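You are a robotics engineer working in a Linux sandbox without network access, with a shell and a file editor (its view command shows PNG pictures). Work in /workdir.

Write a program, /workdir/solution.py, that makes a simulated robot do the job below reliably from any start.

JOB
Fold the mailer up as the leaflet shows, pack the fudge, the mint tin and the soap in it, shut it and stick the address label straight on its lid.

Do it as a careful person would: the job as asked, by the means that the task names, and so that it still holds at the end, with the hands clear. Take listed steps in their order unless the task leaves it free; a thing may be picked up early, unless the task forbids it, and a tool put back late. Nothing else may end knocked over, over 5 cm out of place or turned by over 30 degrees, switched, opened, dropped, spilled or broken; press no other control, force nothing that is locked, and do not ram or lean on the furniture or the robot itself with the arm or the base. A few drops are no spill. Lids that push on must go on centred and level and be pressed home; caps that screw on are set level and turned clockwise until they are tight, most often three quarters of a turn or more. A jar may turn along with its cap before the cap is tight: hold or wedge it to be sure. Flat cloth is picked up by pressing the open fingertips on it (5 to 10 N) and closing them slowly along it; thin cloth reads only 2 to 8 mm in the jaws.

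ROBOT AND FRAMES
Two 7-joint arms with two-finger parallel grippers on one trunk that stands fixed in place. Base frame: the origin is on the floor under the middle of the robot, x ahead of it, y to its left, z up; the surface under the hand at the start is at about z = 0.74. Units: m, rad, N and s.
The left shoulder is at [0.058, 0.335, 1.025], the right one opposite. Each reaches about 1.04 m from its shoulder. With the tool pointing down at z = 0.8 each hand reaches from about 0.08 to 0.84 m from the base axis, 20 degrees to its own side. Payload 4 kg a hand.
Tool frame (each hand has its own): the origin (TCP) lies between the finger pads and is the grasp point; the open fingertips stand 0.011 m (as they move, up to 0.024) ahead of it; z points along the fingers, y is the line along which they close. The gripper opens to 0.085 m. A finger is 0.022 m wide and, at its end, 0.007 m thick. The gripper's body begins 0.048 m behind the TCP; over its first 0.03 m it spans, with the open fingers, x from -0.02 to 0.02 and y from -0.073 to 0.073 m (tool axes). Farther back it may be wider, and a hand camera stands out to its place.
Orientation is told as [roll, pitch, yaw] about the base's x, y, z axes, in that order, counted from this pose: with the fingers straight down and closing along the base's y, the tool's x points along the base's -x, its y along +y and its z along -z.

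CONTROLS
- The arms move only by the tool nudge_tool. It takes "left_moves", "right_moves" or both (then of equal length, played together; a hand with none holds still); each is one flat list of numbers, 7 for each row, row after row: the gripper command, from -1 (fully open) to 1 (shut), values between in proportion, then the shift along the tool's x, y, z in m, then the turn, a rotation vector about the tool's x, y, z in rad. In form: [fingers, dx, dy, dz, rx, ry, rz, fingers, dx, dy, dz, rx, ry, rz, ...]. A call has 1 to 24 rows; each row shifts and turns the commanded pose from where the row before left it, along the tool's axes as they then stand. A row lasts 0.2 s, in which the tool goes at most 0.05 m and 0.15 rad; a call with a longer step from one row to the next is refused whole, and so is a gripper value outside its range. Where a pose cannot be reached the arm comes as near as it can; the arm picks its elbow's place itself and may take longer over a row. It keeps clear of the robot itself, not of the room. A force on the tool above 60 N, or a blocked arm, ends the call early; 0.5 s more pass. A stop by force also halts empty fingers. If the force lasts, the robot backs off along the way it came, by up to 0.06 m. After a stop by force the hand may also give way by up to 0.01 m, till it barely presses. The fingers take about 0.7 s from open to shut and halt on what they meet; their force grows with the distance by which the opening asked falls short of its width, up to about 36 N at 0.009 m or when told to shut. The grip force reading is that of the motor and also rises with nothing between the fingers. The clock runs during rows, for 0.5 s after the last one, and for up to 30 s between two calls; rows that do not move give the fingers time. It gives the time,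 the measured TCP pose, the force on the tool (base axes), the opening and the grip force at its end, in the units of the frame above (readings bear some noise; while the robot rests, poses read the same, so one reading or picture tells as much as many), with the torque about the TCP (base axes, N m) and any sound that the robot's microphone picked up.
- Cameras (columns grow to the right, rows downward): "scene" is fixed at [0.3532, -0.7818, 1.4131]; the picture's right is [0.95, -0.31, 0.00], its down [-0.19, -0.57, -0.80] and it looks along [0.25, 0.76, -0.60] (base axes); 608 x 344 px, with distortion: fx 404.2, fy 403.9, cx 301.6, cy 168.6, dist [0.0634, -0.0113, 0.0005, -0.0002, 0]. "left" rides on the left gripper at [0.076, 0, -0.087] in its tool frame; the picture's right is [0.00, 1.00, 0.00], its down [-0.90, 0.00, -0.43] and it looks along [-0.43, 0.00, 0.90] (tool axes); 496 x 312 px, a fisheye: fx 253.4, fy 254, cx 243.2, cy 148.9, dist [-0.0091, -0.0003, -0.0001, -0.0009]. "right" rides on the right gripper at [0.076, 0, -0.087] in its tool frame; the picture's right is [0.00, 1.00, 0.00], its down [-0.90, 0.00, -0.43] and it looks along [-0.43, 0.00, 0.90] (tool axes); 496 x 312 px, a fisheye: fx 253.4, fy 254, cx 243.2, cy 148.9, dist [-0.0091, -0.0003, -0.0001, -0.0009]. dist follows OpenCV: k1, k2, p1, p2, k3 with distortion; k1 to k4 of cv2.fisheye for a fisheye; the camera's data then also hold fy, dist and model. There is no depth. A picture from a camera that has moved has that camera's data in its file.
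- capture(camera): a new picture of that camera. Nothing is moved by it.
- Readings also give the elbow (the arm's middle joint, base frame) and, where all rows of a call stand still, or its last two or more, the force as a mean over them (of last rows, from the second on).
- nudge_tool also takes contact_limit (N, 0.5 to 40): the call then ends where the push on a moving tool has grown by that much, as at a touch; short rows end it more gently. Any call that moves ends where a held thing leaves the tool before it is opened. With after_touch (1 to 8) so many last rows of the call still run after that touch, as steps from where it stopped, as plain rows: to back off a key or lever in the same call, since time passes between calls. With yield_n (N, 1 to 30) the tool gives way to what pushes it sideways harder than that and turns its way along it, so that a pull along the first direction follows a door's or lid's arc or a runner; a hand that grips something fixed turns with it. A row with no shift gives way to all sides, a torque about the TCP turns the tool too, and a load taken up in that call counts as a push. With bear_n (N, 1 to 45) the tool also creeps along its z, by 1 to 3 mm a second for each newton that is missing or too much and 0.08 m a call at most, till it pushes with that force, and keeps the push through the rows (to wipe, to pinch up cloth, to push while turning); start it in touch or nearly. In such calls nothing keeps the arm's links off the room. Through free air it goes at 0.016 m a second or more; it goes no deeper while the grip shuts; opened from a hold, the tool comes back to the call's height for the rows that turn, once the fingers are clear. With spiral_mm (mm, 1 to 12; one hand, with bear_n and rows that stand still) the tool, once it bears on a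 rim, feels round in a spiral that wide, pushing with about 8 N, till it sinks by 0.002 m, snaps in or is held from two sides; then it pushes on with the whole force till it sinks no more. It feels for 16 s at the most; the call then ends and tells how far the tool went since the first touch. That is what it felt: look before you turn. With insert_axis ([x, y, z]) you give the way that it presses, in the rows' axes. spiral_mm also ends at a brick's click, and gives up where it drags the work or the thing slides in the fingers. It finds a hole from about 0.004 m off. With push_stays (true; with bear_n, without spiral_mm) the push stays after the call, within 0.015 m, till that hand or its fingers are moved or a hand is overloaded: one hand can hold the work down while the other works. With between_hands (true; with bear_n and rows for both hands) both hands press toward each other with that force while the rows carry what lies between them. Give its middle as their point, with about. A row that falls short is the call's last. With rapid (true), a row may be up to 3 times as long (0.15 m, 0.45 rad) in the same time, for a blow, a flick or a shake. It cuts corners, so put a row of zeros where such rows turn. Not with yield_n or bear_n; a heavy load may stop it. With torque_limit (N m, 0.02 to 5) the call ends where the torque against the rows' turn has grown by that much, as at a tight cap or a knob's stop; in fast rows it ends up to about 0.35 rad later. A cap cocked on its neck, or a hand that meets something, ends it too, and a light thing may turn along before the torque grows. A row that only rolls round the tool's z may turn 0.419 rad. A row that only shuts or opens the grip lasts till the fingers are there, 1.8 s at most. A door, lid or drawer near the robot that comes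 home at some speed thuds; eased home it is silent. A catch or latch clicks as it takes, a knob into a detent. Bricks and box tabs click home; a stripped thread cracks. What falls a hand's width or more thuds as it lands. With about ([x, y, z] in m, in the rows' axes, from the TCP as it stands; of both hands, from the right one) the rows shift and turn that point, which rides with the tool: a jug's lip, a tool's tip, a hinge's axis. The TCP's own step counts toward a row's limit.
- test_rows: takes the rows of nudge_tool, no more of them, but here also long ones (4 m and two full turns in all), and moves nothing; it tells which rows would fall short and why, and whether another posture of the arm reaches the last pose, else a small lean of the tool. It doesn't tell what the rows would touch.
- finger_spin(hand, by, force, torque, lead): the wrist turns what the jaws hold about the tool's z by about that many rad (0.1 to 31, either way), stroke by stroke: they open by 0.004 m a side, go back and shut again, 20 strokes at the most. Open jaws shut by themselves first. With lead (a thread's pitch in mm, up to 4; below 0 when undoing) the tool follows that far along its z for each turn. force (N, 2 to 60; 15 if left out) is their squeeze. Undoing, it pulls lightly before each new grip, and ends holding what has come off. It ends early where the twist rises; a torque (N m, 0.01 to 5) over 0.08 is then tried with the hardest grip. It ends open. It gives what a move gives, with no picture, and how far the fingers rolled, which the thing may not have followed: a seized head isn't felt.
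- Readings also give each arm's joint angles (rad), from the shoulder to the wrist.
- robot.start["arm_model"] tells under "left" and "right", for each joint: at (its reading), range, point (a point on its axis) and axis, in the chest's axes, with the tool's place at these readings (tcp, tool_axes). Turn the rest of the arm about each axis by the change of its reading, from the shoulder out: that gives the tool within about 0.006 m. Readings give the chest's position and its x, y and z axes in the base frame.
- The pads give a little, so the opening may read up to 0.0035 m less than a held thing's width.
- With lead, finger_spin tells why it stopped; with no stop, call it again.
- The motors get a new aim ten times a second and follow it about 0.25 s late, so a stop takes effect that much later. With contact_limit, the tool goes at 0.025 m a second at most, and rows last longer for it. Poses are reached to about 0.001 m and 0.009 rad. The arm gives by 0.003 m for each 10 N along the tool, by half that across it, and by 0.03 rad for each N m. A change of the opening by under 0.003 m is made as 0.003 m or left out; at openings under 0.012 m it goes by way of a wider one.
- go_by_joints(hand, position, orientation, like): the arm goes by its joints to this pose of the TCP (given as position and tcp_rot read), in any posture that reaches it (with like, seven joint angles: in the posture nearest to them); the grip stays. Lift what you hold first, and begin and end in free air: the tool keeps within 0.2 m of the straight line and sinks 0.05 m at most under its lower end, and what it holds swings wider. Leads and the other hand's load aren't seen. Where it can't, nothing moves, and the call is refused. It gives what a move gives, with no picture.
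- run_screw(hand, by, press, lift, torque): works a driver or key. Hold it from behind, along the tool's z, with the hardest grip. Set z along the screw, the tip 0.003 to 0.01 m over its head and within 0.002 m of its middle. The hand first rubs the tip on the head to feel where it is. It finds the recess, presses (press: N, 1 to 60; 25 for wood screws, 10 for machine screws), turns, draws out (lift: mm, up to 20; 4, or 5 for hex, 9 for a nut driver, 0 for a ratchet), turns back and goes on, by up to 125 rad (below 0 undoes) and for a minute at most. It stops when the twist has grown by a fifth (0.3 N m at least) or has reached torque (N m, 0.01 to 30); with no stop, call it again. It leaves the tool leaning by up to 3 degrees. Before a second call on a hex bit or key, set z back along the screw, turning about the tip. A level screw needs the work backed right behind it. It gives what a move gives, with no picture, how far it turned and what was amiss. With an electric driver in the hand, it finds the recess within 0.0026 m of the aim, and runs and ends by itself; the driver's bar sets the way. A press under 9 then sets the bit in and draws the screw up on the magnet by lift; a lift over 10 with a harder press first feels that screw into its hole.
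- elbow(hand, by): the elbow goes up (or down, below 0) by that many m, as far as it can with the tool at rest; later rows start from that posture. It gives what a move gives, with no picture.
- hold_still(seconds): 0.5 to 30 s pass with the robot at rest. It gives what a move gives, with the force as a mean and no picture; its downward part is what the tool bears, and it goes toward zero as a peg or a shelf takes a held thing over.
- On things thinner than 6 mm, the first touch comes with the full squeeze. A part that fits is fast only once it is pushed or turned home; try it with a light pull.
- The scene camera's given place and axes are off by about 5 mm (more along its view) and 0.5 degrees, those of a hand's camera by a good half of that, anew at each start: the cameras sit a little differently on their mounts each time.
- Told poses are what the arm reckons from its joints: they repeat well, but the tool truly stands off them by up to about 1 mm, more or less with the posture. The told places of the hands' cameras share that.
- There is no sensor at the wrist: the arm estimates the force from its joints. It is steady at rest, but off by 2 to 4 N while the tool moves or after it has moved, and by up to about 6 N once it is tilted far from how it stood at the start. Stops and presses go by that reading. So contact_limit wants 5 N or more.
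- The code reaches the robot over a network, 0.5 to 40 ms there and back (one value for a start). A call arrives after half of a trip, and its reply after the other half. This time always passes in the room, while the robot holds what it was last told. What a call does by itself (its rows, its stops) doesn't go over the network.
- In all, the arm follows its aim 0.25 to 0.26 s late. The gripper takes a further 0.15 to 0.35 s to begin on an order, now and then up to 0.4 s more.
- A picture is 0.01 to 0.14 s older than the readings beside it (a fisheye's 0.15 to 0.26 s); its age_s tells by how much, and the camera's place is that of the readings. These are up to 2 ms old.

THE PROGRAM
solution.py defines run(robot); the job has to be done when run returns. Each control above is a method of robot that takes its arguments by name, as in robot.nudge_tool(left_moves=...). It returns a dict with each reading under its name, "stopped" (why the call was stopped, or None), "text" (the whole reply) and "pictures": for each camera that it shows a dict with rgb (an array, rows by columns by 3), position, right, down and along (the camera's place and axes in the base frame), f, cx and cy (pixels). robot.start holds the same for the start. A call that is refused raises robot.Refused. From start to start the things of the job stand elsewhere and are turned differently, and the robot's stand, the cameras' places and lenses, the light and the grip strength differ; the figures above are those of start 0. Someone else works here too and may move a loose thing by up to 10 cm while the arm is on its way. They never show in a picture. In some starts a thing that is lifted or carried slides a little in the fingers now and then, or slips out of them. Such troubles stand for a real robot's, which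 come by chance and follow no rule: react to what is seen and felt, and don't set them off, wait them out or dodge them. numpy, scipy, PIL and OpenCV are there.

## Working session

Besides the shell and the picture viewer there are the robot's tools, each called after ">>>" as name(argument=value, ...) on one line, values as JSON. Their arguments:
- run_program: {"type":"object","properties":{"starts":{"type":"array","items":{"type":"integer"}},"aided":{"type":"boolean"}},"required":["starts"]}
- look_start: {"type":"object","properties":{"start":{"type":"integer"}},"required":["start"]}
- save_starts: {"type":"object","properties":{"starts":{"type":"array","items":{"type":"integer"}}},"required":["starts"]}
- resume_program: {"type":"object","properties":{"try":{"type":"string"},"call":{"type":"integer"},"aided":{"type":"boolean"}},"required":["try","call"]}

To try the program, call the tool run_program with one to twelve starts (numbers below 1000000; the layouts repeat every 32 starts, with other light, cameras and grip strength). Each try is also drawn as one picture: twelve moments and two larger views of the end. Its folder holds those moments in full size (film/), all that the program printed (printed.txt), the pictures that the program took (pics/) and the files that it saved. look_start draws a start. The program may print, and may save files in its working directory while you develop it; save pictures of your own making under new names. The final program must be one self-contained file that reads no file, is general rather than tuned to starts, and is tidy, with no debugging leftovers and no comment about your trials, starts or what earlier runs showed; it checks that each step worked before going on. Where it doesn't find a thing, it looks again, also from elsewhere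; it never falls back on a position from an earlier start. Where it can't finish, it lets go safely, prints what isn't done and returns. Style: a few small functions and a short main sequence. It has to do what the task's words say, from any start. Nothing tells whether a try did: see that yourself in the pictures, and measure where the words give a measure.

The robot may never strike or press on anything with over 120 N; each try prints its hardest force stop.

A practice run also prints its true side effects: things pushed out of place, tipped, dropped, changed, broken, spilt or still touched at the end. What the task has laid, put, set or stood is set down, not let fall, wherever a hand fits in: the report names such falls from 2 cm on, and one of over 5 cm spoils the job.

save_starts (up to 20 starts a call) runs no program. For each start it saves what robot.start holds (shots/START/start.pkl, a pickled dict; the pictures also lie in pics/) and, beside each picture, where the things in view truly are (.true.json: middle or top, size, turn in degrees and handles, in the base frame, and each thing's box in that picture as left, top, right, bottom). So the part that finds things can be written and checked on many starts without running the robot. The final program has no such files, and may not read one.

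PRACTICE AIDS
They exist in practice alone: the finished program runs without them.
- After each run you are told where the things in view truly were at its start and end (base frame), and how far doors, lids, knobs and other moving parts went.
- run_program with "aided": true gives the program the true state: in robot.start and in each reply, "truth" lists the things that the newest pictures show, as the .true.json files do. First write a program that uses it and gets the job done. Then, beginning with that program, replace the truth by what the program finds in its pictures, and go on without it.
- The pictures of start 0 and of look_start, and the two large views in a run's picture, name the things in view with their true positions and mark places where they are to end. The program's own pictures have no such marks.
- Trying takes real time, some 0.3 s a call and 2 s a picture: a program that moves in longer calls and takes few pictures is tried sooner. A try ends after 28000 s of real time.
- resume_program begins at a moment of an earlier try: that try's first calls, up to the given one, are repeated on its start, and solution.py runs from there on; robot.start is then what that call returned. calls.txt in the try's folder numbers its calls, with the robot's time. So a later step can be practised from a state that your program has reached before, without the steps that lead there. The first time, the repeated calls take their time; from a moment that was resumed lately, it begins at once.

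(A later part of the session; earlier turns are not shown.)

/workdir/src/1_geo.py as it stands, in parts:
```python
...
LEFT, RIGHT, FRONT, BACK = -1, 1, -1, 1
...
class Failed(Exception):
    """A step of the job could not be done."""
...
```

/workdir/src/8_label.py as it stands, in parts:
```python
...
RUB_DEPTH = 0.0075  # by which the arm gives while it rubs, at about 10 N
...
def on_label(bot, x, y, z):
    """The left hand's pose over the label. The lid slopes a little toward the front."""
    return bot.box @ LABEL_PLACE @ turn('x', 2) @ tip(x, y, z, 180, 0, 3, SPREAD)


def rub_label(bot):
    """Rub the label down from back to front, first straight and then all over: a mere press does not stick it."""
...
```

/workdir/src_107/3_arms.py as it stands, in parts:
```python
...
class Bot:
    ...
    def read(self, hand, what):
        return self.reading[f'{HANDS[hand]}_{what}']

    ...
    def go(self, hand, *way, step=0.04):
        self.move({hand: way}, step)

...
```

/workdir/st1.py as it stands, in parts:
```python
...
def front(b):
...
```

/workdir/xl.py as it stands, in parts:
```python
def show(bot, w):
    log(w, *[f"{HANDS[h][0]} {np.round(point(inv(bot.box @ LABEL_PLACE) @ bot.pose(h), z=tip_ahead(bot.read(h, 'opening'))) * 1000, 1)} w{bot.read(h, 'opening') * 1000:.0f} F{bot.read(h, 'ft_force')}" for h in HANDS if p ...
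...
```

```bash
cd /workdir && cat src/8_label.py && cat src/9_main.py && cat xl.py && cat mk2 && cat ex
```

```text
# ---------------------------------------------------------------- labelling

LABEL_PLACE = shift(0.02, 0.002, LID_TOP)
LABEL_VIEW = tip(-0.07, 0.02, 0.1, 250, -10)
SPREAD = 0.03  # of the fingers that rub the label down
RUB_DEPTH = 0.0075  # by which the arm gives while it rubs, at about 10 N


def by_tab(roll, y=0, z=0, lean=40):
    """The right hand's pose on the label's front edge, in the label's frame."""
    return tip(0, y - 0.037, z, -90, roll, -lean)


def reach_label(bot):
    """Bring the open right hand just above the label's free edge. Returns the label's frame and the hand's roll."""
    for _ in range(4):
        state, views = locate(bot, 'label', RIGHT), []
        for yaw in (120, 210):
            outlook = on_table(state['x'], state['y'], yaw) @ tip(0, 0.06, FEEDER_HEIGHT + 0.1)
            bot.go(RIGHT, OPEN, leaning(RIGHT, outlook))
            views += bot.views(RIGHT)
        state = best([track(views, 'label', dict(state, yaw=wrap(state['yaw'], -180, 180)))], 0.7)
        log('   label', state, TR.get('address label'))  # DEV
        if state:
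            label = up(on_table(**state), FEEDER_HEIGHT)
            roll = max((0, 10, -10, 20, -20, 30), key=lambda roll: min(stretch(RIGHT, label @ by_tab(roll)), 0.285))
            above = label @ by_tab(roll, 0, 0.08)
            bot.go(RIGHT, 0.03, above, label @ by_tab(roll, -0.01, 0.03))
            if near(label_offset(bot, RIGHT, label), 0.008, 8):
                return label, roll
            bot.go(RIGHT, above)
    raise Failed('the label is not seen')


def label_offset(bot, hand, place):
    """How far off this place the hand sees the label lying, as a frame. None if it sees no label there."""
    x, y, z = point(place)
    state = dict(x=x, y=y, z=z - TABLE - FEEDER_HEIGHT, yaw=np.degrees(np.arctan2(place[1, 0], place[0, 0])))
    state = track(bot.views(hand), 'label', state)
    log('   label off', state, point(place) * 1000, (inv(place) @ on_table(**state))[1, 0] * 57.3, [TR['address label'][k] for k in ('centre', 'yaw', 'tilt')] if TR else '')  # DEV
    return inv(place) @ up(on_table(**state), z - TABLE) if state['agreement'] > 0.35 else None


def peel_label(bot, label, roll):
    """Pinch the label's free edge and peel it off the feeder."""
    pose = label @ by_tab(roll)
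    bot.go(RIGHT, back(pose, 0.015), back(pose, 0.015), pose, step=0.01)
    bot.go(RIGHT, 0.016)
    bot.go(RIGHT, SHUT, pose @ shift(y=0.008), pose @ shift(y=0.008), SHUT)
    bot.taken = {RIGHT: pose}
    way = [label @ by_tab(roll, y, z) for y, z in ((0.005, 0.015), (0.007, 0.03), (0.02, 0.06), (0.03, 0.11))]
    bot.go(RIGHT, *way, step=0.005)
    if near(label_offset(bot, RIGHT, label), 0.012, 10):
        raise Slipped('the label is still on the feeder')


def lay_label(bot, roll):
    """Set the hanging label's far edge on the lid and lower the rest, anew until it lies straight."""
    place = aim = bot.box @ LABEL_PLACE
    for last in (False, False, True):
        way = [aim @ by_tab(roll, 0.087 * (1 - cos(a)), 0.087 * sin(a), np.interp(a, [35, 65], [50, 40]))
               for a in (65, 50, 35, 20, 7)]
        bot.go(RIGHT, up(way[0], 0.04), step=0.025)
        bot.go(RIGHT, *way, step=0.01)
        bot.go(LEFT, OPEN, place @ LABEL_VIEW)
        offset = label_offset(bot, LEFT, place)
        if offset is not None:
            offset[1, 3] = max(offset[1, 3], 0)  # it can slide out of the fingers, but not into them
            if last or near(offset, 0.007, 3.5):
                return aim
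            aim = place @ inv(place @ offset) @ aim
        bot.park(LEFT)
        bot.go(RIGHT, *way[::-1], up(way[0], 0.04), step=0.01)
    raise Slipped('the label is not in the hand')


def on_label(bot, x, y, z):
    """The left hand's pose over the label. The lid slopes a little toward the front."""
    return bot.box @ LABEL_PLACE @ turn('x', 2) @ tip(x, y, z, 180, 0, 3, SPREAD)


def rub_label(bot):
    """Rub the label down from back to front, first straight and then all over: a mere press does not stick it."""
    def on(x, y, z=-RUB_DEPTH):
        return on_label(bot, x, y, z)

    zigzag = [on(x, y) for y in np.linspace(0.032, -0.04, 7) for x in (-0.015, 0.015)]
    for strokes in ([], zigzag):
        bot.go(LEFT, on(0, 0.025), *strokes, on(0, -0.04), on(0, 0), step=0.006)
        push = bot.read(LEFT, 'ft_force')[2]
        show(bot, '   rubbed')  # DEV
        bot.go(LEFT, on(0, 0, 0.02), on(0, 0.025, 0.02), step=0.01)
        if push < 3:
            raise Failed('the label is not rubbed down')


def stick_label(bot):
    """The label is pressed on before the fingers let go of it, since its glue holds on to them."""
    try:
        label, roll = reach_label(bot)
        peel_label(bot, label, roll)
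        bot.look(hands=[LEFT])
        aim = lay_label(bot, roll)
    except Slipped:
        bot.taken = {}
        bot.go(RIGHT, up(bot.aim[RIGHT], 0.05))
        return False
    hold(bot, LEFT, on_label(bot, 0, 0.025, 0), SPREAD)
    bot.taken = {}
    bot.go(RIGHT, 0.012, bot.aim[RIGHT] @ shift(y=0.006))
    bot.go(RIGHT, aim @ by_tab(roll, -0.03, 0.025, 50) @ shift(y=0.006), step=0.005)
    bot.go(RIGHT, aim @ by_tab(roll, -0.05, 0.08), bot.perch(RIGHT))
    with rim_held(bot):
        rub_label(bot)
    bot.go(LEFT, OPEN, bot.box @ LABEL_PLACE @ LABEL_VIEW)
    if not near(label_offset(bot, LEFT, bot.box @ LABEL_PLACE), 0.012, 5):
        raise Failed('the label is not stuck on straight')
    return True


def label_mailer(bot):
    until(stick_label, bot)


# ---------------------------------------------------------------- the job

def withdraw(bot):
    """Put back what a hand still carries, let go of the mailer and take the hands clear."""
    for hand in HANDS:
        with contextlib.suppress(Failed, bot.robot.Refused):
            if hand in bot.taken:
                pose = bot.taken.pop(hand)
                bot.go(hand, up(bot.aim[hand], 0.08), up(pose, 0.1), pose, step=0.02)
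                bot.go(hand, bot.opening[hand] + 0.025)
            if point(bot.aim[hand])[2] < TABLE + 0.23:
                let_go(bot, hand)
                bot.go(hand, shift(y=-hand * 0.1) @ bot.aim[hand])
            bot.go(hand, overview(hand))


def run(robot):
    bot = Bot(robot)
    steps = [lay_out, fold_tray, pack_goods, shut_mailer, label_mailer]
    steps = globals().get('STEPS', lambda: steps)()  # DEV
    try:
        while steps:
            steps[0](bot)
            mark(steps[0].__name__)  # DEV
            del steps[0]
    except (Failed, robot.Refused) as why:
        log('FAILED', *[f'{f.name}:{f.lineno}' for f in traceback.extract_tb(sys.exc_info()[2])], why)  # DEV
        print(f'Stopped: {why}. Not done:', ', '.join(step.__name__.replace('_', ' ') for step in steps))
    withdraw(bot)


def show(bot, w):
    log(w, *[f"{HANDS[h][0]} {np.round(point(inv(bot.box @ LABEL_PLACE) @ bot.pose(h), z=tip_ahead(bot.read(h, 'opening'))) * 1000, 1)} w{bot.read(h, 'opening') * 1000:.0f} F{bot.read(h, 'ft_force')}" for h in HANDS if point(bot.pose(h))[2] < 0.9], [(t['centre'], t['yaw'], t['tilt'], t['foot_top_z']) for t in bot.reading.get('truth', []) if t['name'] == 'address label'], [(t['centre'], t['now']) for t in bot.reading.get('truth', []) if t['name'] == 'mailer lid'])
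def tug(bot, y=0.0, push=0.002, by=0.012):
    log('tug', y, push)
    bot.go(LEFT, up(bot.aim[LEFT], 0.06))
    hold(bot, LEFT, bot.box @ tip(-0.07, 0, LID_TOP, 180, -25, 0, 0), SHUT, 0.015)
    p = bot.box @ LABEL_PLACE @ tip(0.02, y, 0, 0, 15)
    bot.go(RIGHT, SHUT, up(p, 0.05), up(p, 0.005)); show(bot, ' before')
    bot.go(RIGHT, up(p, -push), step=0.003); show(bot, ' on')
    bot.go(RIGHT, shift(y=by) @ up(p, -push), step=0.005); show(bot, ' tugged')
    bot.go(RIGHT, up(bot.aim[RIGHT], 0.05), bot.perch(RIGHT))
    bot.go(LEFT, up(bot.aim[LEFT], 0.06)); show(bot, ' after')
def tip_over(bot, angle=90):
    box = bot.box
    def at(h, a, x): return box @ shift(0, 0.06, 0.003 * (a > 0)) @ turn('x', -a) @ shift(0, -0.06) @ shift(h * x, 0, 0.04) @ turn('x', 45) @ tip(0, 0, 0, 90 if h == LEFT else -90, h * 62, opening=0.05)
    bot.go(LEFT, up(bot.aim[LEFT], 0.03)); bot.park()
    bot.move({h: [0.05, up(at(h, 0, 0.13), 0.08), at(h, 0, 0.115)] for h in HANDS})
    bot.move({h: [at(h, 0, 0.095)] for h in HANDS}, step=0.005); show(bot, 'squeezed')
    bot.move({h: [at(h, a, 0.095) for a in range(5, angle + 1, 5)] for h in HANDS}); show(bot, 'tipped')
    bot.move({h: [at(h, angle, 0.14), up(at(h, angle, 0.2), 0.1)] for h in HANDS}); show(bot, 'let go')
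    bot.wait(10); show(bot, 'later'); bot.views()
def tip_slow(bot, angles=range(10, 81, 10), pics=True):
    box = bot.box
    def at(h, a, x): return box @ shift(0, 0.06, 0.001 * (a > 0)) @ turn('x', -a) @ shift(0, -0.06) @ shift(h * x, 0, 0.04) @ turn('x', 45) @ tip(0, 0, 0, 90 if h == LEFT else -90, h * 62, opening=0.05)
    bot.go(LEFT, up(bot.aim[LEFT], 0.03)); bot.park()
    bot.move({h: [0.05, up(at(h, 0, 0.13), 0.08), at(h, 0, 0.115)] for h in HANDS})
    bot.move({h: [at(h, 0, 0.095)] for h in HANDS}, step=0.005)
    for a in angles:
        bot.move({h: [at(h, b, 0.095) for b in (a - 5, a)] for h in HANDS})
        if pics: bot.note(bot.robot.capture(camera='scene'))
        log(a, [(t['name'], t['centre'], t.get('tilt'), t.get('foot_top_z')) for t in bot.reading.get('truth', []) if t['name'] in ('address label', 'mailer', 'mailer lid')])
    bot.move({h: [at(h, b, 0.095) for b in range(a, -1, -5)] for h in HANDS})
    bot.move({h: [at(h, 0, 0.14), up(at(h, 0, 0.2), 0.1)] for h in HANDS}); show(bot, 'let go'); bot.views()
def setup(bot):
    bot.aim = {LEFT: up(on_label(bot, 0, 0.025, 0), -0.012), RIGHT: up(bot.box @ tip(0.1, -0.005, 0.07, 90, 30, opening=0.06), -0.012)}
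    bot.opening = {LEFT: SPREAD, RIGHT: 0.06}; show(bot, 'start')
def rubgo(bot, x, y, z=-0.006, step=0.006): bot.go(LEFT, on_label(bot, x, y, z), step=step); show(bot, f'{x} {y:.3f} {z}')
def tilt(bot):
    bot.go(LEFT, up(bot.aim[LEFT], 0.03), step=0.01); bot.go(RIGHT, back(bot.aim[RIGHT], 0.1)); tip_slow(bot, [20, 35, 50], False)
def P1(bot, x, y, z): return bot.box @ LABEL_PLACE @ turn('x', 2) @ tip(x, y, z, 0, 20, opening=0.04) @ shift(y=0.02)
def press1(bot, x, y, d, t=1):
    bot.go(RIGHT, 0.04, P1(bot, x, y, 0.06), P1(bot, x, y, 0.01)); bot.go(RIGHT, P1(bot, x, y, -d), step=0.003); bot.wait(t); show(bot, f'press1 {x} {y}'); bot.go(RIGHT, P1(bot, x, y, 0.06), step=0.01)
def press2(bot, x, y, d, t=1):
    hold(bot, LEFT, on_label(bot, x, y, 0), SPREAD, d); bot.wait(t); show(bot, f'press2 {x} {y}'); bot.go(LEFT, on_label(bot, x, y, 0.03), step=0.01)
#!/usr/bin/env python3
"""mk2 [final] [resume=TRY:CALL] [extra.py ...]"""
import sys,glob
s=''.join(open(f).read() for f in sorted(glob.glob('/workdir/src/[0-9]_*.py')))
if 'final' in sys.argv: s=''.join(l for l in s.splitlines(True) if not l.rstrip().endswith('# DEV')).rstrip()+'\n'
else:
    R=[]
    for a in sys.argv[1:]:
        if a.startswith('resume='): t,c=a[7:].split(':'); R.append(open(f'/workdir/runs/{t}/state{c}.pkl','rb').read())
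        else: s+=open(a).read()
    s+=f'\nRESUME = {R!r}\n'+open('/workdir/hook.py').read()
open('/workdir/solution.py','w').write(s); compile(s,'solution.py','exec'); print(s.count('\n'),'lines')
#!/bin/sh
# ex TRY:STATE 'code'
cd /workdir; cat > x1.py <<F
def STEPS():
    def one(bot):
        $2
        tip_slow(bot, [20, 38], False)
    return [one]
def withdraw(bot): bot.move({h: [shift(y=-h * 0.25) @ up(bot.aim[h], 0.1) @ turn('y', 0)] for h in HANDS})
F
./mk2 resume=$1 xl.py x1.py
```

```bash
cd /workdir && cat src/1_geo.py src/3_arms.py && cat hook.py
```

```text
"""Fold a mailer, pack three goods in it, shut it and label it.

Poses are 4 x 4 matrices, lengths are in m and angles in degrees. The mailer's frame lies on the
table under the middle of its base: X to its right, Y to its back, z up. A hand and the side of the
mailer that it works on are both told by a sign: LEFT or RIGHT.
"""
import contextlib
import functools
import re

import cv2
import numpy as np
from numpy.linalg import inv, norm
from scipy.ndimage import map_coordinates
from scipy.spatial.transform import Rotation

LEFT, RIGHT, FRONT, BACK = -1, 1, -1, 1
HANDS = {LEFT: 'left', RIGHT: 'right'}
TABLE = 0.74
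CARD = 0.0025
GOODS = {'mint tin': (0.080, 0.048), 'soap': (0.074, 0.046), 'fudge': (0.110, 0.054)}
GOODS_HEIGHT = 0.016
ROUNDING = 0.0017  # by how much their rounded edges make the goods look smaller
LABEL, FEEDER_HEIGHT = (0.076, 0.100), 0.0758


class Failed(Exception):
    """A step of the job could not be done."""


class Blocked(Failed):
    """A move was stopped by the force on a hand."""


class Slipped(Failed):
    """What a hand carried has left its fingers."""


# ---------------------------------------------------------------- geometry

def sin(a):
    return np.sin(np.radians(a))


def cos(a):
    return np.cos(np.radians(a))


def frame(rotation=np.eye(3), place=(0, 0, 0)):
    pose = np.eye(4)
    pose[:3, :3], pose[:3, 3] = rotation, place
    return pose


def shift(x=0, y=0, z=0):
    return frame(place=(x, y, z))


def turn(axis, a):
    return frame(cv2.Rodrigues(np.radians(a) * np.eye(3)['xyz'.index(axis)])[0])


def fold(a):
    return turn('y', -a)


def point(pose, x=0, y=0, z=0):
    return (pose @ [x, y, z, 1])[:3]


def on_table(x, y, yaw=-90, **_):
    """A frame on the table. At -90 degrees its Y points away from the robot."""
    return shift(x, y, TABLE) @ turn('z', yaw)


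def twist(a, b):
    return Rotation.from_matrix(a[:3, :3].T @ b[:3, :3]).as_rotvec()


def blend(a, b, t):
    return frame(a[:3, :3] @ cv2.Rodrigues(t * twist(a, b))[0], point(a) + t * (point(b) - point(a)))


def near(offset, distance, angle):
    return offset is not None and norm(point(offset)) < distance and abs(offset[1, 0]) < sin(angle)


def wrap(a, low=-180, period=360):
    return (a - low) % period + low


# ---------------------------------------------------------------- the things' shapes

def wall_hinge(end):
    return shift(0, end * 0.059, CARD / 2) @ turn('z', end * 90)


def side_hinge(side):
    return shift(side * 0.0983, 0, CARD / 2) @ turn('z', 90 - side * 90)


def ear_hinge(side, end, wall):
    return wall_hinge(end) @ fold(wall) @ shift(0, -side * end * 0.095) @ turn('z', -side * end * 90)


def plates(name, state):
    """A thing as plates (frame, outline in mm, thickness); state holds the mailer's crease angles."""
    def strip(length, half, start=0):
        return (start, -half), (length, -half), (length, half), (start, half)

    def crease(*key):
        return fold(state.get(key, 0))

    if name != 'mailer':
        size = LABEL if name == 'label' else np.subtract(GOODS[name], ROUNDING)
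        z, thick = (FEEDER_HEIGHT, 0) if name == 'label' else (GOODS_HEIGHT / 2, GOODS_HEIGHT)
        return [(shift(z=z + state.get('z', 0)), strip(500 * size[0], 500 * size[1], -500 * size[0]), thick)]
    ear = (0, 2), (49, 2.5), (53, 6), (53, 50.5), (29, 64.5), (0, 66)
    wing = (0, 2.5), (9, 4.5), (22, 10.5), (35, 20.5), (46, 33), (59, 52), (59, 87), (0, 108)
    flap = (0, -81.5), (42, -81.5), (56, -75.5), (62, -61.5), (62, 61.5), (56, 75.5), (42, 81.5), (0, 81.5)
    lid = wall_hinge(BACK) @ crease('wall', BACK) @ shift(0.069) @ crease('lid')
    parts = [(shift(z=CARD / 2), strip(98.3, 59, -98.3)), (lid, strip(114.7, 87)),
             (lid @ shift(0.1147) @ crease('flap'), flap)]
    for s in (-1, 1):
        outer = side_hinge(s) @ crease('outer', s)
        top = outer @ shift(0.069) @ crease('top', s)
        parts += [(wall_hinge(s) @ crease('wall', s), strip(68.5 + s / 2, 95)), (outer, strip(69, 59)),
                  (top, strip(6.9, 55.5)), (top @ shift(0.0069) @ crease('inner', s), strip(65.3, 53)),
                  (lid @ shift(0, -s * 0.087) @ turn('z', -s * 90) @ crease('wing', s), [(x, s * y) for x, y in wing])]
        parts += [(ear_hinge(s, end, state.get(('wall', end), 0)) @ crease('ear', s, end),
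                   [(x, s * end * y) for x, y in ear]) for end in (FRONT, BACK)]
    return [(pose, outline, CARD) for pose, outline in parts]


@functools.lru_cache(None)
def rim(outline, thick):
    """Points along a plate's edge, on both faces."""
    corners = np.array(outline) / 1000
    edge = np.vstack([np.linspace(a, b, int(norm(b - a) / 0.004) + 1, endpoint=False)
                      for a, b in zip(corners, np.roll(corners, -1, 0))])
    return np.array([(x, y, z, 1) for z in (-thick / 2, thick / 2) for x, y in edge])


def rims(name, state):
    """The edge points of all of a thing's plates in the base frame, and where each plate's points end."""
    place = on_table(state['x'], state['y'], state['yaw'])
    each = [rim(tuple(outline), thick) @ (place @ pose)[:3].T for pose, outline, thick in plates(name, state)]
    return np.vstack(each), np.cumsum([len(points) for points in each])[:-1]


# ---------------------------------------------------------------- moving

OPEN, SHUT = 0.085, 0.0
DOWN = turn('y', 180)
SHOULDER = np.array([0.058, 0.335, 1.025])
POSTURE = [-0.3, 0.4, -0.7, 1.3, 0.3, 1.6, 2.6]


def tip_ahead(opening):
    """How far the fingertips stand ahead of the TCP."""
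    return np.sqrt(0.0575 ** 2 - (opening / 2 - 0.0057) ** 2) - 0.033


def tip(x=0, y=0, z=0, spin=0, lean_x=0, lean_y=0, opening=SHUT):
    """The tool's pose with the fingertips at x, y, z and the wrist leaning toward X and Y.

    With no spin the fingers close along X and the camera is on the -Y side."""
    return (shift(x, y, z) @ turn('x', -lean_y) @ turn('y', lean_x) @ turn('z', spin + 90) @ DOWN
            @ shift(z=-tip_ahead(opening)))


def back(pose, by):
    return pose @ shift(z=-by)


def up(pose, by):
    return shift(z=by) @ pose


def spun(pose, by):
    return frame((turn('z', by) @ pose)[:3, :3], point(pose))


def spin_of(hand, pose):
    """The pose's spin, within the range of this hand's wrist."""
    return -hand * wrap(-hand * np.degrees(np.arctan2(-pose[1, 0] - pose[0, 1], pose[1, 1] - pose[0, 0])), -70)


def path(hand, start, goal, step):
    """Poses from start to goal, at most step m apart, that spin the wrist the way round that it can go."""
    by = spin_of(hand, goal) - spin_of(hand, start)
    if abs(by) > 100:
        halfway = spun(blend(start, spun(goal, -by), 0.5), by / 2)
        return path(hand, start, halfway, step) + path(hand, halfway, goal, step)
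    length, angle = norm(point(goal) - point(start)), norm(twist(start, goal))
    count = int(np.ceil(max(1, length / step, angle / min(0.145, 8 * step))))
    return [blend(start, goal, (i + 1) / count) for i in range(count)]


def stretch(hand, pose):
    """How far the wrist is from the shoulder at this pose."""
    return norm(point(pose, z=-0.3095) - SHOULDER * [1, -hand, 1])


def leaning(hand, pose):
    """The pose with the wrist leaning toward the shoulder, about the fingertips, as far as the reach needs."""
    pivot = point(pose, z=0.022)
    out = (pivot - SHOULDER * [1, -hand, 1]) * [1, 1, 0]
    tilt = np.cross(out, [0, 0, 1]) / norm(out) * max(stretch(hand, pose) - 0.69, 0) / 0.32
    return frame(cv2.Rodrigues(tilt)[0], pivot) @ shift(*-pivot) @ pose


def overview(hand, x=0.3):
    return on_table(0.43, 0.03) @ tip(hand * x, 0, 0.46, lean_y=-5)


class Bot:
    """The robot, with what it was last told and what it knows of the mailer."""

    def __init__(self, robot):
        self.robot, self.reading, self.heard = robot, robot.start, ''
        self.aim = {hand: self.pose(hand) for hand in HANDS}
        self.opening = dict.fromkeys(HANDS, OPEN)
        self.mounts, self.mailer = {}, {}
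        self.taken = {}  # for a hand that carries something, the pose at which it took it
        self.edge = self.end = self.feeder = None  # x of the table's near edge, y of its left end and of the feeder's
        self.flat_place = self.far_place = self.place = self.packing_place = None  # where the mailer is worked on

    @property
    def box(self):
        return on_table(self.mailer['x'], self.mailer['y'], self.mailer['yaw'])

    def note(self, reading):
        self.reading = reading
        self.heard += ' '.join(re.findall(r'heard:.*', reading['text']))

    def read(self, hand, what):
        return self.reading[f'{HANDS[hand]}_{what}']

    def pose(self, hand):
        rotation = Rotation.from_euler('xyz', self.read(hand, 'tcp_rot')).as_matrix()
        return frame(rotation, self.read(hand, 'position')) @ DOWN

    def rows(self, hand, way, step):
        """Cut a way of poses and openings into (opening, pose) rows."""
        rows = [(self.opening[hand], self.aim[hand])]
        for goal in way:
            opening, last = rows[-1]
            rows += [(goal, last)] if np.isscalar(goal) else [(opening, pose) for pose in path(hand, last, goal, step)]
        return rows[1:]

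    def play(self, rows):
        """Send as many rows as a call takes. Returns how many are done."""
        count, moves = min(24, max(map(len, rows.values()))), {}
        for hand, own in rows.items():
            moves[HANDS[hand] + '_moves'] = numbers = []
            for i in range(count):
                self.opening[hand], goal = own[i] if i < len(own) else (self.opening[hand], self.aim[hand])
                row = np.round([*point(inv(self.aim[hand]) @ goal), *twist(self.aim[hand], goal)], 4)
                numbers += [float(1 - 2 * self.opening[hand] / OPEN), *row.tolist()]
                self.aim[hand] = self.aim[hand] @ frame(cv2.Rodrigues(row[3:])[0], row[:3])
        self.note(self.robot.nudge_tool(**moves))
        text, stopped = self.reading['text'], self.reading['stopped']
        for hand in HANDS:
            if stopped or f'{HANDS[hand]} hand out of reach' in text:
                self.aim[hand] = self.pose(hand)
        if any(float(by) > 0.015 for by in re.findall(r'short by ([\d.]+) m', text)):
            raise Failed('a pose is out of reach')
        if stopped and 'left the tool' not in stopped:
            raise Blocked(stopped)
        if stopped and self.taken:
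            self.taken = {}
            raise Slipped(stopped)
        return int((re.findall(r'stopped in row (\d+)', text) or [count])[0]) - 1 if stopped else count

    def move(self, ways, step=0.04):
        """Move the hands together, each along its way of poses and openings, by step m in a row."""
        todo = {hand: self.rows(hand, way, step) for hand, way in ways.items()}
        ends = {hand: todo.get(hand, [(self.opening[hand], self.aim[hand])])[-1:] for hand in HANDS}
        while todo:
            done = self.play(todo)
            todo = {hand: rows[done:] for hand, rows in todo.items() if rows[done:]}
            if self.reading['stopped']:  # that slackens a hand that only holds, too
                todo = {**ends, **todo}
            for hand, rows in todo.items():
                opening, goal = rows[0]
                todo[hand] = [(opening, pose) for pose in path(hand, self.aim[hand], goal, 1.05 * step)] + rows[1:]

    def go(self, hand, *way, step=0.04):
        self.move({hand: way}, step)

    def wait(self, seconds):
        self.note(self.robot.hold_still(seconds=seconds))

    def views(self, *hands):
        """Pictures from hands that rest in free air, where their aims can be put right, too."""
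        self.wait(0.5)
        self.aim.update({hand: blend(self.aim[hand], self.pose(hand), 0.4) for hand in hands or HANDS})
        return [View(hand, self.robot.capture(camera=HANDS[hand])['pictures'][HANDS[hand]], self.mounts)
                for hand in hands or HANDS]

    def home(self, hand):
        """Go high over the table, with the elbow out and the wrist's whole turn ahead."""
        if np.abs(np.subtract(self.read(hand, 'joint angles'), POSTURE))[[0, 2, 6]].max() < 1.4:
            return self.go(hand, overview(hand))
        angles = Rotation.from_matrix((overview(hand) @ DOWN)[:3, :3]).as_euler('xyz')
        self.reading = self.robot.go_by_joints(hand=HANDS[hand], position=point(overview(hand)).tolist(),
                                               orientation=angles.tolist(), like=POSTURE)
        self.wait(0.5)
        self.aim[hand] = self.pose(hand)

    def perch(self, hand):
        """Where a hand waits beside the mailer, with its camera on it."""
        return on_table(self.mailer['x'], self.mailer['y']) @ tip(hand * 0.25, -0.02, 0.25, 0, hand * 28)

    def park(self, *hands):
        self.move({hand: [self.perch(hand)] for hand in hands or HANDS})

    def look(self, *creases, hands=tuple(HANDS)):
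        """Measure where the mailer is, and the angles of these creases."""
        for height in (0, 0.08):
            self.move({hand: [up(self.perch(hand), height)] for hand in hands})
            views = self.views(*hands)
            state = track(views, 'mailer', self.mailer, creases)
            if state['agreement'] < 0.92:
                again = [track(views, 'mailer', s, creases) for s in (state, find(views, 'mailer', self.mailer)) if s]
                state = best([state, *again], 0.7)
            if state:
                self.mailer = state
                return views
        raise Failed('the mailer is not seen')


# ======================================================== DEV
import sys, time, pickle, traceback
np.set_printoptions(precision=1, suppress=True, linewidth=200)
LOG = open('log.txt', 'w'); MOV = open('moves.txt', 'w'); SHOTS = []; TR = {}; SEEN = {}; CALLS = [0]
def short(v):
    if isinstance(v, dict): return '{' + ' '.join(f'{k}:{short(x)}' for k, x in v.items()) + '}'
    return f'{v:.4g}' if isinstance(v, float) else str(v)
def log(*a):
    for f in (LOG, MOV): print(*map(short, a), file=f, flush=True)
KEY = {'front wall': ('wall', -1), 'back wall': ('wall', 1), 'lid': ('lid',), 'tuck flap': ('flap',)}
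for _s, _n in HANDS.items():
    KEY.update({f'{_n} front ear': ('ear', _s, -1), f'{_n} back ear': ('ear', _s, 1), f'{_n} outer wall': ('outer', _s), f'{_n} wall top': ('top', _s), f'{_n} inner wall': ('inner', _s), f'{_n} lid wing': ('wing', _s)})
def nm(k): return {('wall', -1): 'F', ('wall', 1): 'B', ('lid',): 'Lid', ('flap',): 'T'}.get(k) or 'L R'[k[1] + 1] + ('f b'[k[2] + 1] if len(k) > 2 else '') + k[0][0]
class Spy:
    def __init__(s, robot): s.r = robot; s.start = robot.start; s.Refused = robot.Refused; s.told = {}; s.t = 0
    def __getattr__(s, name):
        def call(**k):
            r = getattr(s.r, name)(**k); CALLS[0] += 1; s.t = r.get('time_s', s.t)
            T = {t['name']: t for t in r.get('truth', [])}; TR.update(T)
            if name != 'capture': SEEN.clear()
            SEEN.update(T)
            f = sys._getframe(1); w = []
            while f and len(w) < 2:
                if f.f_code.co_name not in ('play', 'move', 'go', 'wait', 'views', '<lambda>', 'look2'): w.append(f'{f.f_code.co_name}:{f.f_lineno}')
                f = f.f_back
            if name == 'capture':
                SHOTS.append(dict(r['pictures'][k['camera']], truth=r.get('truth'), cam=k['camera'], t=s.t, call=CALLS[0], where=w[0])); return r
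            o = f"{CALLS[0]} {'<'.join(w)} t{s.t:.0f}"
            for h, n in HANDS.items():
                if n + '_moves' in k or k.get('hand') == n:
                    o += f" {n[0]}:e" + ','.join(f'{v:.0f}' for v in (r[n + '_position'] - point(BOT.aim[h])) * 1000) + ' F' + ','.join(f'{v:.0f}' for v in r[n + '_ft_force']) + f" w{r[n + '_opening'] * 1000:.0f} g{r[n + '_grip_force']:.0f}"
                    o += ' J' + ','.join(f'{v:.1f}' for v in r[n + '_joint angles'])
            if 'mailer' in T:
                m = T['mailer']; v = (*m['centre'][:2], m['yaw'], m['tilt'])
                if v != s.told.get('m'): o += f' | {v}'; s.told['m'] = v
            for n, t in T.items():
                if 'now' in t and abs(t['now'] - s.told.get(n, 0)) > (0.05 if 'roll_in' in w[0] else 0.9): o += f" {nm(KEY[n[7:]])}={t['now']:.{int('roll_in' in w[0])}f}"; s.told[n] = t['now']
            print(o, file=MOV, flush=True)
            for l in r['text'].split('\n'):
                if not l.startswith(('time_s', 'left_', 'right_', 'chest', 'left joints allow', 'right joints allow')): log(f'   >> {CALLS[0]}', w[0], l[:200])
            return r
        return call
_look = Bot.look
def look2(s, *creases, **k):
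    try: return _look(s, *creases, **k)
    finally:
        m = s.mailer; o = f"  look {CALLS[0]} t{s.robot.t:.0f} ({m['x'] * 1000:.0f},{m['y'] * 1000:.0f},{wrap(m['yaw']):.1f}) q{m['agreement']:.2f}"
        if 'mailer' in SEEN: t = SEEN['mailer']; o += f" err {(m['x'] - t['centre'][0]) * 1000:.1f},{(m['y'] - t['centre'][1]) * 1000:.1f},{wrap(m['yaw'] - t['yaw']):.1f}"
        true = {KEY[n[7:]]: t['now'] for n, t in SEEN.items() if 'now' in t}
        log(o, *[f"{nm(c)}={m.get(c, 0):.0f}" + (f'/{true[c]:.0f}' if c in true else '') for c in creases])
        for p in SHOTS[-len(k.get('hands', HANDS)):]: p.update(state=dict(m), creases=creases)
Bot.look = look2
_init = Bot.__init__
def init2(s, robot):
    global BOT
    BOT = s; _init(s, Spy(robot))
    if RESUME: s.__dict__.update(min(map(pickle.loads, RESUME), key=lambda d: sum(norm(d['aim'][h] - s.aim[h]) * 0.05 + norm(point(d['aim'][h] - s.aim[h])) for h in HANDS))); CALLS[0] = s.calls
Bot.__init__ = init2
def mark(name):
    BOT.calls = CALLS[0]; log(f'== {name} call {CALLS[0]} t{BOT.robot.t:.0f}')
    pickle.dump({k: v for k, v in BOT.__dict__.items() if k not in ('robot', 'reading')}, open(f'state{CALLS[0]}.pkl', 'wb'))
_run = run
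def run(robot):
    t0 = time.time()
    try: _run(robot)
    except Exception: log('EXC', *[f'{f.name}:{f.lineno}' for f in traceback.extract_tb(sys.exc_info()[2])], repr(sys.exc_info()[1]))
    finally: mark('end'); pickle.dump((SHOTS, BOT.mounts), open('shots2.pkl', 'wb')); log('real', time.time() - t0)
```

```bash
cd /workdir && cat src/7_shut.py; cat l3; cat ll; cat x1.py; ls runs | tail -30
```

```text
# ---------------------------------------------------------------- shutting the lid

LID, FLAP, WINGS = ('lid',), ('flap',), [('wing', side) for side in HANDS]
LID_HINGE, LID_TOP = shift(0, 0.059, 0.07025), 0.0715


def fold_flap(bot):
    """Pinch the flap from the left and roll it forward."""
    def at(a):
        return box @ LID_HINGE @ shift(z=0.1147) @ turn('x', a) @ tip(-0.05, 0, 0.026, 90, -68)

    box, now = bot.box, bot.mailer.get(FLAP, 0)
    clear = box @ tip(-0.24, 0, 0.24, 90, -30)
    bot.go(LEFT, 0.04, clear, back(at(now), 0.08), back(at(now), 0.08), at(now))
    bot.go(LEFT, SHUT)
    bot.go(LEFT, *map(at, np.linspace(now, 105, 15)[1:]))
    bot.wait(SET)
    bot.go(LEFT, *map(at, range(96, 71, -8)))
    bot.go(LEFT, 0.04)
    bot.go(LEFT, back(at(72), 0.12), back(at(0), 0.12), clear)
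    bot.mailer[FLAP] = 62
    bot.look(LID, FLAP, hands=[LEFT])
    return bot.mailer[FLAP] > 50


def fold_wing(bot, side):
    """Sweep one of the lid's wings forward and in."""
    def at(a):
        x, y = 0.087 + 0.045 * cos(a) + 0.009 * sin(a), 0.059 - 0.045 * sin(a) + 0.011 * cos(a)
        heading = turn('z', -side * np.interp(a, [0, 150], [-5, 40]))
        return box @ shift(side * x, y, 0.125) @ heading @ tip(lean_x=side * 60)

    box = bot.box
    bot.go(side, SHUT, back(at(-30), 0.08))
    bot.go(side, at(-30), *map(at, range(-30, 171, 10)))
    bot.wait(SET)
    bot.go(side, *map(at, range(130, 69, -20)), back(at(70), 0.1))
    bot.mailer['wing', side] = 90
    bot.look(LID, ('wing', side), hands=[side])
    return bot.mailer['wing', side] > 80


def clamp_front(bot):
    """Hold the mailer by its front wall, with the left hand."""
    pose = bot.box @ tip(-0.04, -0.059, 0.035, 90, -25)
    bot.go(LEFT, 0.03, back(pose, 0.12), back(pose, 0.06), back(pose, 0.06), pose)
    bot.go(LEFT, SHUT)
    bot.go(LEFT, up(pose, -0.004), step=0.005)


@contextlib.contextmanager
def rim_held(bot):
    """Meanwhile the right hand holds the mailer down by the top of its right wall."""
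    clear, rim_top = bot.box @ tip(0.24, -0.03, 0.2, 90, 10), bot.box @ tip(0.1, -0.005, 0.07, 90, 30, opening=0.06)
    bot.go(RIGHT, 0.06, clear, back(rim_top, 0.055), up(rim_top, 0.01))
    bot.go(RIGHT, up(rim_top, -0.012), step=0.005)
    yield
    bot.go(RIGHT, back(rim_top, 0.1), clear)


def shut_lid(bot):
    """Keep the flap tucked in between the open fingers while they swing the lid down, then press it home."""
    def on_flap(a):
        _, y, z = point(LID_HINGE @ shift(z=0.1147) @ turn('x', a), 0, CARD / 2, 0.04)
        return box @ tip(-0.015, y + gap / 2 + 0.0075 * (a < 90), z, 90, opening=gap)

    def astride(a):
        lid, slope = min(a, 45), min(a, 45) + 38
        r = (gap - CARD / 2 * (sin(slope) + 1 / cos(lid))) / (cos(slope) + sin(slope) * sin(lid) / cos(lid))
        _, y, z = point(turn('x', lid) @ shift(z=0.1147) @ turn('x', 128), 0, CARD / 2, r)
        return box @ LID_HINGE @ turn('x', a - lid) @ tip(-0.015, y + gap / 2, z, 90, opening=gap)

    def on_lid(a, opening=0.072):
        _, y, z = point(LID_HINGE @ turn('x', a), 0, CARD / 2, 0.058)
        return box @ tip(-0.015, y, z, 90, 0, np.interp(a, [70, 78], [-25, 0]), opening) @ shift(y=opening / 2)

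    box, gap = bot.box, 0.045
    bot.go(LEFT, gap, up(bot.perch(LEFT), 0.03), up(on_flap(60), 0.04))
    with rim_held(bot):
        bot.go(LEFT, *map(on_flap, range(60, 101, 10)), astride(10))
        bot.go(LEFT, *map(astride, np.linspace(13, 70, 20)), step=0.01)
        for a, opening in np.linspace((70, gap), (78, 0.072), 7)[1:]:
            bot.go(LEFT, opening, on_lid(a, opening))
        bot.go(LEFT, *map(on_lid, range(80, 91, 2)), up(on_lid(90), -0.01), step=0.005)
        bot.wait(SET)
        bot.go(LEFT, up(on_lid(90), 0.1))
    bot.mailer.update({LID: 90, FLAP: 90})
    bot.look(LID)
    return bot.mailer[LID] > 84


def shut_mailer(bot):
    clamp(bot, RIGHT)
    bot.look(LID, hands=[LEFT])
    until(fold_flap, bot)
    until(fold_wing, bot, LEFT)
    let_go(bot, RIGHT)
    bot.look(LID, FLAP, *WINGS)
    clamp_front(bot)
    bot.look(LID, hands=[RIGHT])
    until(fold_wing, bot, RIGHT)
    let_go(bot, LEFT)
    bot.look(LID, FLAP, *WINGS)
    mark('wings')  # DEV
    until(shut_lid, bot, tries=1)
#!/bin/sh
cat $(ls -d /workdir/runs/* | tail -1)/log.txt | grep -v -E ">>|==" | sed -e 's/ r \[[^]]*\] w6. F\[[^]]*\]//' -e 's/, \[0.[78].., 0.8..\]//g' -e 's/, None, None//' | cut -c1-${1:-170}
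#!/bin/bash
d=$(ls -d /workdir/runs/* | tail -1); cat $d/log.txt | grep -v 'left the tool' | cut -c1-${1:-200}
def STEPS():
    def one(bot):
        press1(bot, 0, 0, 0.010, 2)
        tip_slow(bot, [20, 38], False)
    return [one]
def withdraw(bot): bot.move({h: [shift(y=-h * 0.25) @ up(bot.aim[h], 0.1) @ turn('y', 0)] for h in HANDS})
101_start313
102_start313
103_start313
104_start313
105_start313
106_start313
107_start313
108_start400
108_start401
108_start402
108_start403
108_start404
108_start405
108_start406
108_start407
108_start408
108_start409
108_start410
108_start411
109_start313
110_start404
111_start410
112_start410
113_start410
114_start410
115_start313
116_start410
117_start313
118_start313
119_start313
```

```bash
cd /workdir && cat ed.py && python3 - <<'E'
from ed import *
s=open('src/8_label.py').read()
a=s.index('def rub_label'); b=s.index('def stick_label')
s=s[:a]+'''def rub_label(bot):
    """Rub the label down in gentle strokes from back to front. The fingers come off it at its middle."""
    for x in (0, -0.011, 0.011):
        bot.go(LEFT, on_label(bot, x, 0.03, 0.015), step=0.01)
        bot.go(LEFT, *(on_label(bot, x, y, -RUB_DEPTH) for y in (0.03, -0.04, 0)), step=0.006)
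        push = bot.read(LEFT, 'ft_force')[2]
        show(bot, '   rubbed')  # DEV
        bot.go(LEFT, on_label(bot, x, 0, 0.015), step=0.01)
        show(bot, '   lifted')  # DEV
        if push - bot.read(LEFT, 'ft_force')[2] < 1:
            raise Failed('the label is not rubbed down')


'''+s[b:]
s=s.replace("RUB_DEPTH = 0.0075  # by which the arm gives while it rubs, at about 10 N","RUB_DEPTH = 0.005  # by which the arm and the lid give meanwhile, at about 8 N")
open('src/8_label.py','w').write(s)
E
grep -n "def hold" -A14 src/*.py; grep -h "rubbed" runs/108_*/log.txt | cut -c1-120
```

```text
def sub(f,old,new):
    p=[x for x in __import__('glob').glob('/workdir/src/*.py') if f in x][0]; s=open(p).read(); assert s.count(old)==1,(f,old,s.count(old)); open(p,'w').write(s.replace(old,new))
def between(f,a,b,new):
    p=[x for x in __import__('glob').glob('/workdir/src/*.py') if f in x][0]; s=open(p).read(); i=s.index(a); j=s.index(b,i) if b else len(s); open(p,'w').write(s[:i]+new+s[j:])
src/5_fold.py:10:def hold(bot, hand, pose, opening, push=0.012):
src/5_fold.py-11-    """Press on the card that the fingertips touch at this pose."""
src/5_fold.py-12-    bot.go(hand, opening, up(pose, 0.1), up(pose, 0.012))
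src/5_fold.py-13-    bot.go(hand, up(pose, -push), step=0.006)
src/5_fold.py-14-
src/5_fold.py-15-
src/5_fold.py-16-def let_go(bot, hand):
src/5_fold.py-17-    """Open, if shut on card, and draw the hand back along its fingers."""
src/5_fold.py-18-    if 0.001 < bot.read(hand, 'opening') < 0.025:
src/5_fold.py-19-        bot.go(hand, 0.04)
src/5_fold.py-20-    bot.go(hand, back(bot.aim[hand], 0.1))
src/5_fold.py-21-
src/5_fold.py-22-
src/5_fold.py-23-def lift_edge(bot, hand, hinge, along, length, spin):
src/5_fold.py-24-    """Feel for the table beside a flat panel, then bend the panel up by rubbing the fingertip up its edge."""
   rubbed l [ 1.7 -3.6 -0.7] w30 F[-8.3, -1.4, 10.6] r [79.4 -5.6 -2.2] w64 F[-2.6, -0.7, 22.9] [([0.532, 0.003, 0.81], 
   rubbed l [ 1.7 -3.5 -0.8] w30 F[-6.8, -0.9, 10.6] r [79.4 -5.5 -2.2] w64 F[-2.5, -0.6, 22.8] [([0.532, 0.003, 0.81], 
   rubbed l [ 1.5 -2.3 -1.7] w30 F[-4.6, 0.3, 8.5] r [80.5 -5.3 -3.4] w62 F[-2.3, -2.8, 21.0] [([0.534, 0.005, 0.81], -9
   rubbed l [ 1.7 -2.6 -1.6] w30 F[-5.1, 3.1, 8.6] r [80.4 -5.4 -3.6] w62 F[-1.7, -2.6, 21.1] [([0.534, 0.005, 0.81], -9
   rubbed l [ 1.7 -2.4 -1.4] w30 F[-4.1, 0.2, 7.4] r [79.1 -5.5 -1. ] w62 F[-5.4, -1.9, 22.9] [([0.532, 0.003, 0.81], -9
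   rubbed l [ 1.9 -2.1 -1.5] w30 F[-5.6, 1.5, 8.3] r [79.1 -5.4 -1. ] w62 F[-5.4, -2.1, 22.8] [([0.533, 0.003, 0.81], -9
   rubbed l [ 2.  -2.9 -1.3] w30 F[-7.3, -0.4, 8.4] r [77.6 -5.3 -1.7] w62 F[-3.9, -0.7, 19.7] [([0.533, 0.0, 0.81], -90
   rubbed l [ 2.5 -2.8 -1.4] w30 F[-7.3, -1.3, 7.2] r [77.9 -5.4 -1.8] w61 F[-3.0, 0.3, 19.0] [([0.531, -0.003, 0.81], -
   rubbed l [ 2.1 -2.6 -1.4] w31 F[-8.1, -0.2, 7.6] r [81.6 -5.2 -3.8] w62 F[-1.8, -3.1, 21.5] [([0.53, 0.003, 0.81], -9
   rubbed l [ 1.9 -2.6 -1. ] w30 F[-8.0, 1.7, 10.3] r [81.5 -5.2 -3.8] w62 F[-1.5, -2.5, 21.1] [([0.53, 0.004, 0.81], -9
   rubbed l [ 1.9 -2.4 -0.8] w31 F[-5.3, -0.4, 7.7] r [80.1 -4.2 -3.2] w63 F[1.2, -1.7, 23.1] [([0.533, 0.002, 0.81], -9
   rubbed l [ 2.1 -2.5 -1.1] w31 F[-5.7, -1.5, 8.4] r [80.1 -4.2 -3.3] w63 F[1.3, -1.7, 23.0] [([0.533, 0.002, 0.81], -9
   rubbed l [ 2.1 -2.  -1.1] w30 F[-5.3, -1.8, 7.8] r [79.6 -5.3 -2.5] w62 F[-4.0, -2.6, 19.3] [([0.535, 0.003, 0.81], -
   rubbed l [ 2.3 -2.3 -1.2] w30 F[-5.4, -1.1, 7.6] r [79.6 -5.2 -2.5] w62 F[-4.0, -2.4, 19.4] [([0.534, 0.003, 0.81], -
   rubbed l [ 2.  -2.4 -1.2] w30 F[-4.6, -0.2, 7.5] r [78.6 -6.2 -2.6] w62 F[-0.3, -0.3, 18.0] [([0.532, 0.004, 0.81], -
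   rubbed l [ 2.5 -2.2 -1.3] w30 F[-4.8, -0.4, 7.7] r [78.7 -6.2 -2.7] w62 F[-0.2, -0.5, 17.7] [([0.532, 0.004, 0.81], -
   rubbed l [ 2.3 -3.7 -1.2] w30 F[-7.9, -1.5, 8.8] r [78.9 -6.  -2.2] w63 F[-4.8, -2.0, 21.7] [([0.534, 0.004, 0.81], -
   rubbed l [ 2.4 -3.4 -1.2] w30 F[-7.6, -1.5, 9.5] r [79.  -6.  -2.2] w63 F[-4.8, -2.0, 21.5] [([0.534, 0.004, 0.81], -
   rubbed l [ 1.4 -2.5 -1.3] w30 F[-4.8, 0.3, 8.5] r [79.4 -5.9 -2.6] w61 F[-0.1, -2.8, 17.6] [([0.528, -0.001, 0.81], -
   rubbed l [ 1.2 -2.2 -1. ] w30 F[-4.9, -0.3, 8.1] r [79.4 -5.7 -2.6] w61 F[0.0, -2.9, 17.6] [([0.528, -0.001, 0.81], -
   rubbed l [ 1.8 -2.9 -0.9] w30 F[-5.9, 0.5, 10.0] r [78.6 -6.2 -2.6] w64 F[-4.1, -2.3, 20.6] [([0.536, 0.0, 0.81], -91
   rubbed l [ 2.2 -1.9 -1.1] w30 F[-6.3, -0.1, 8.7] r [78.6 -6.1 -2.7] w64 F[-4.1, -2.2, 20.6] [([0.531, 0.001, 0.81], -
   rubbed l [ 1.9 -2.  -1.3] w30 F[-2.2, 1.8, 5.2] r [79.  -6.2 -2.2] w62 F[-1.3, -0.8, 21.7] [([0.532, 0.002, 0.81], -9
   rubbed l [ 2.  -2.2 -1.5] w30 F[-3.7, 1.9, 4.6] r [79.1 -6.  -2.2] w62 F[-1.3, -0.9, 21.7] [([0.531, 0.002, 0.81], -9
```

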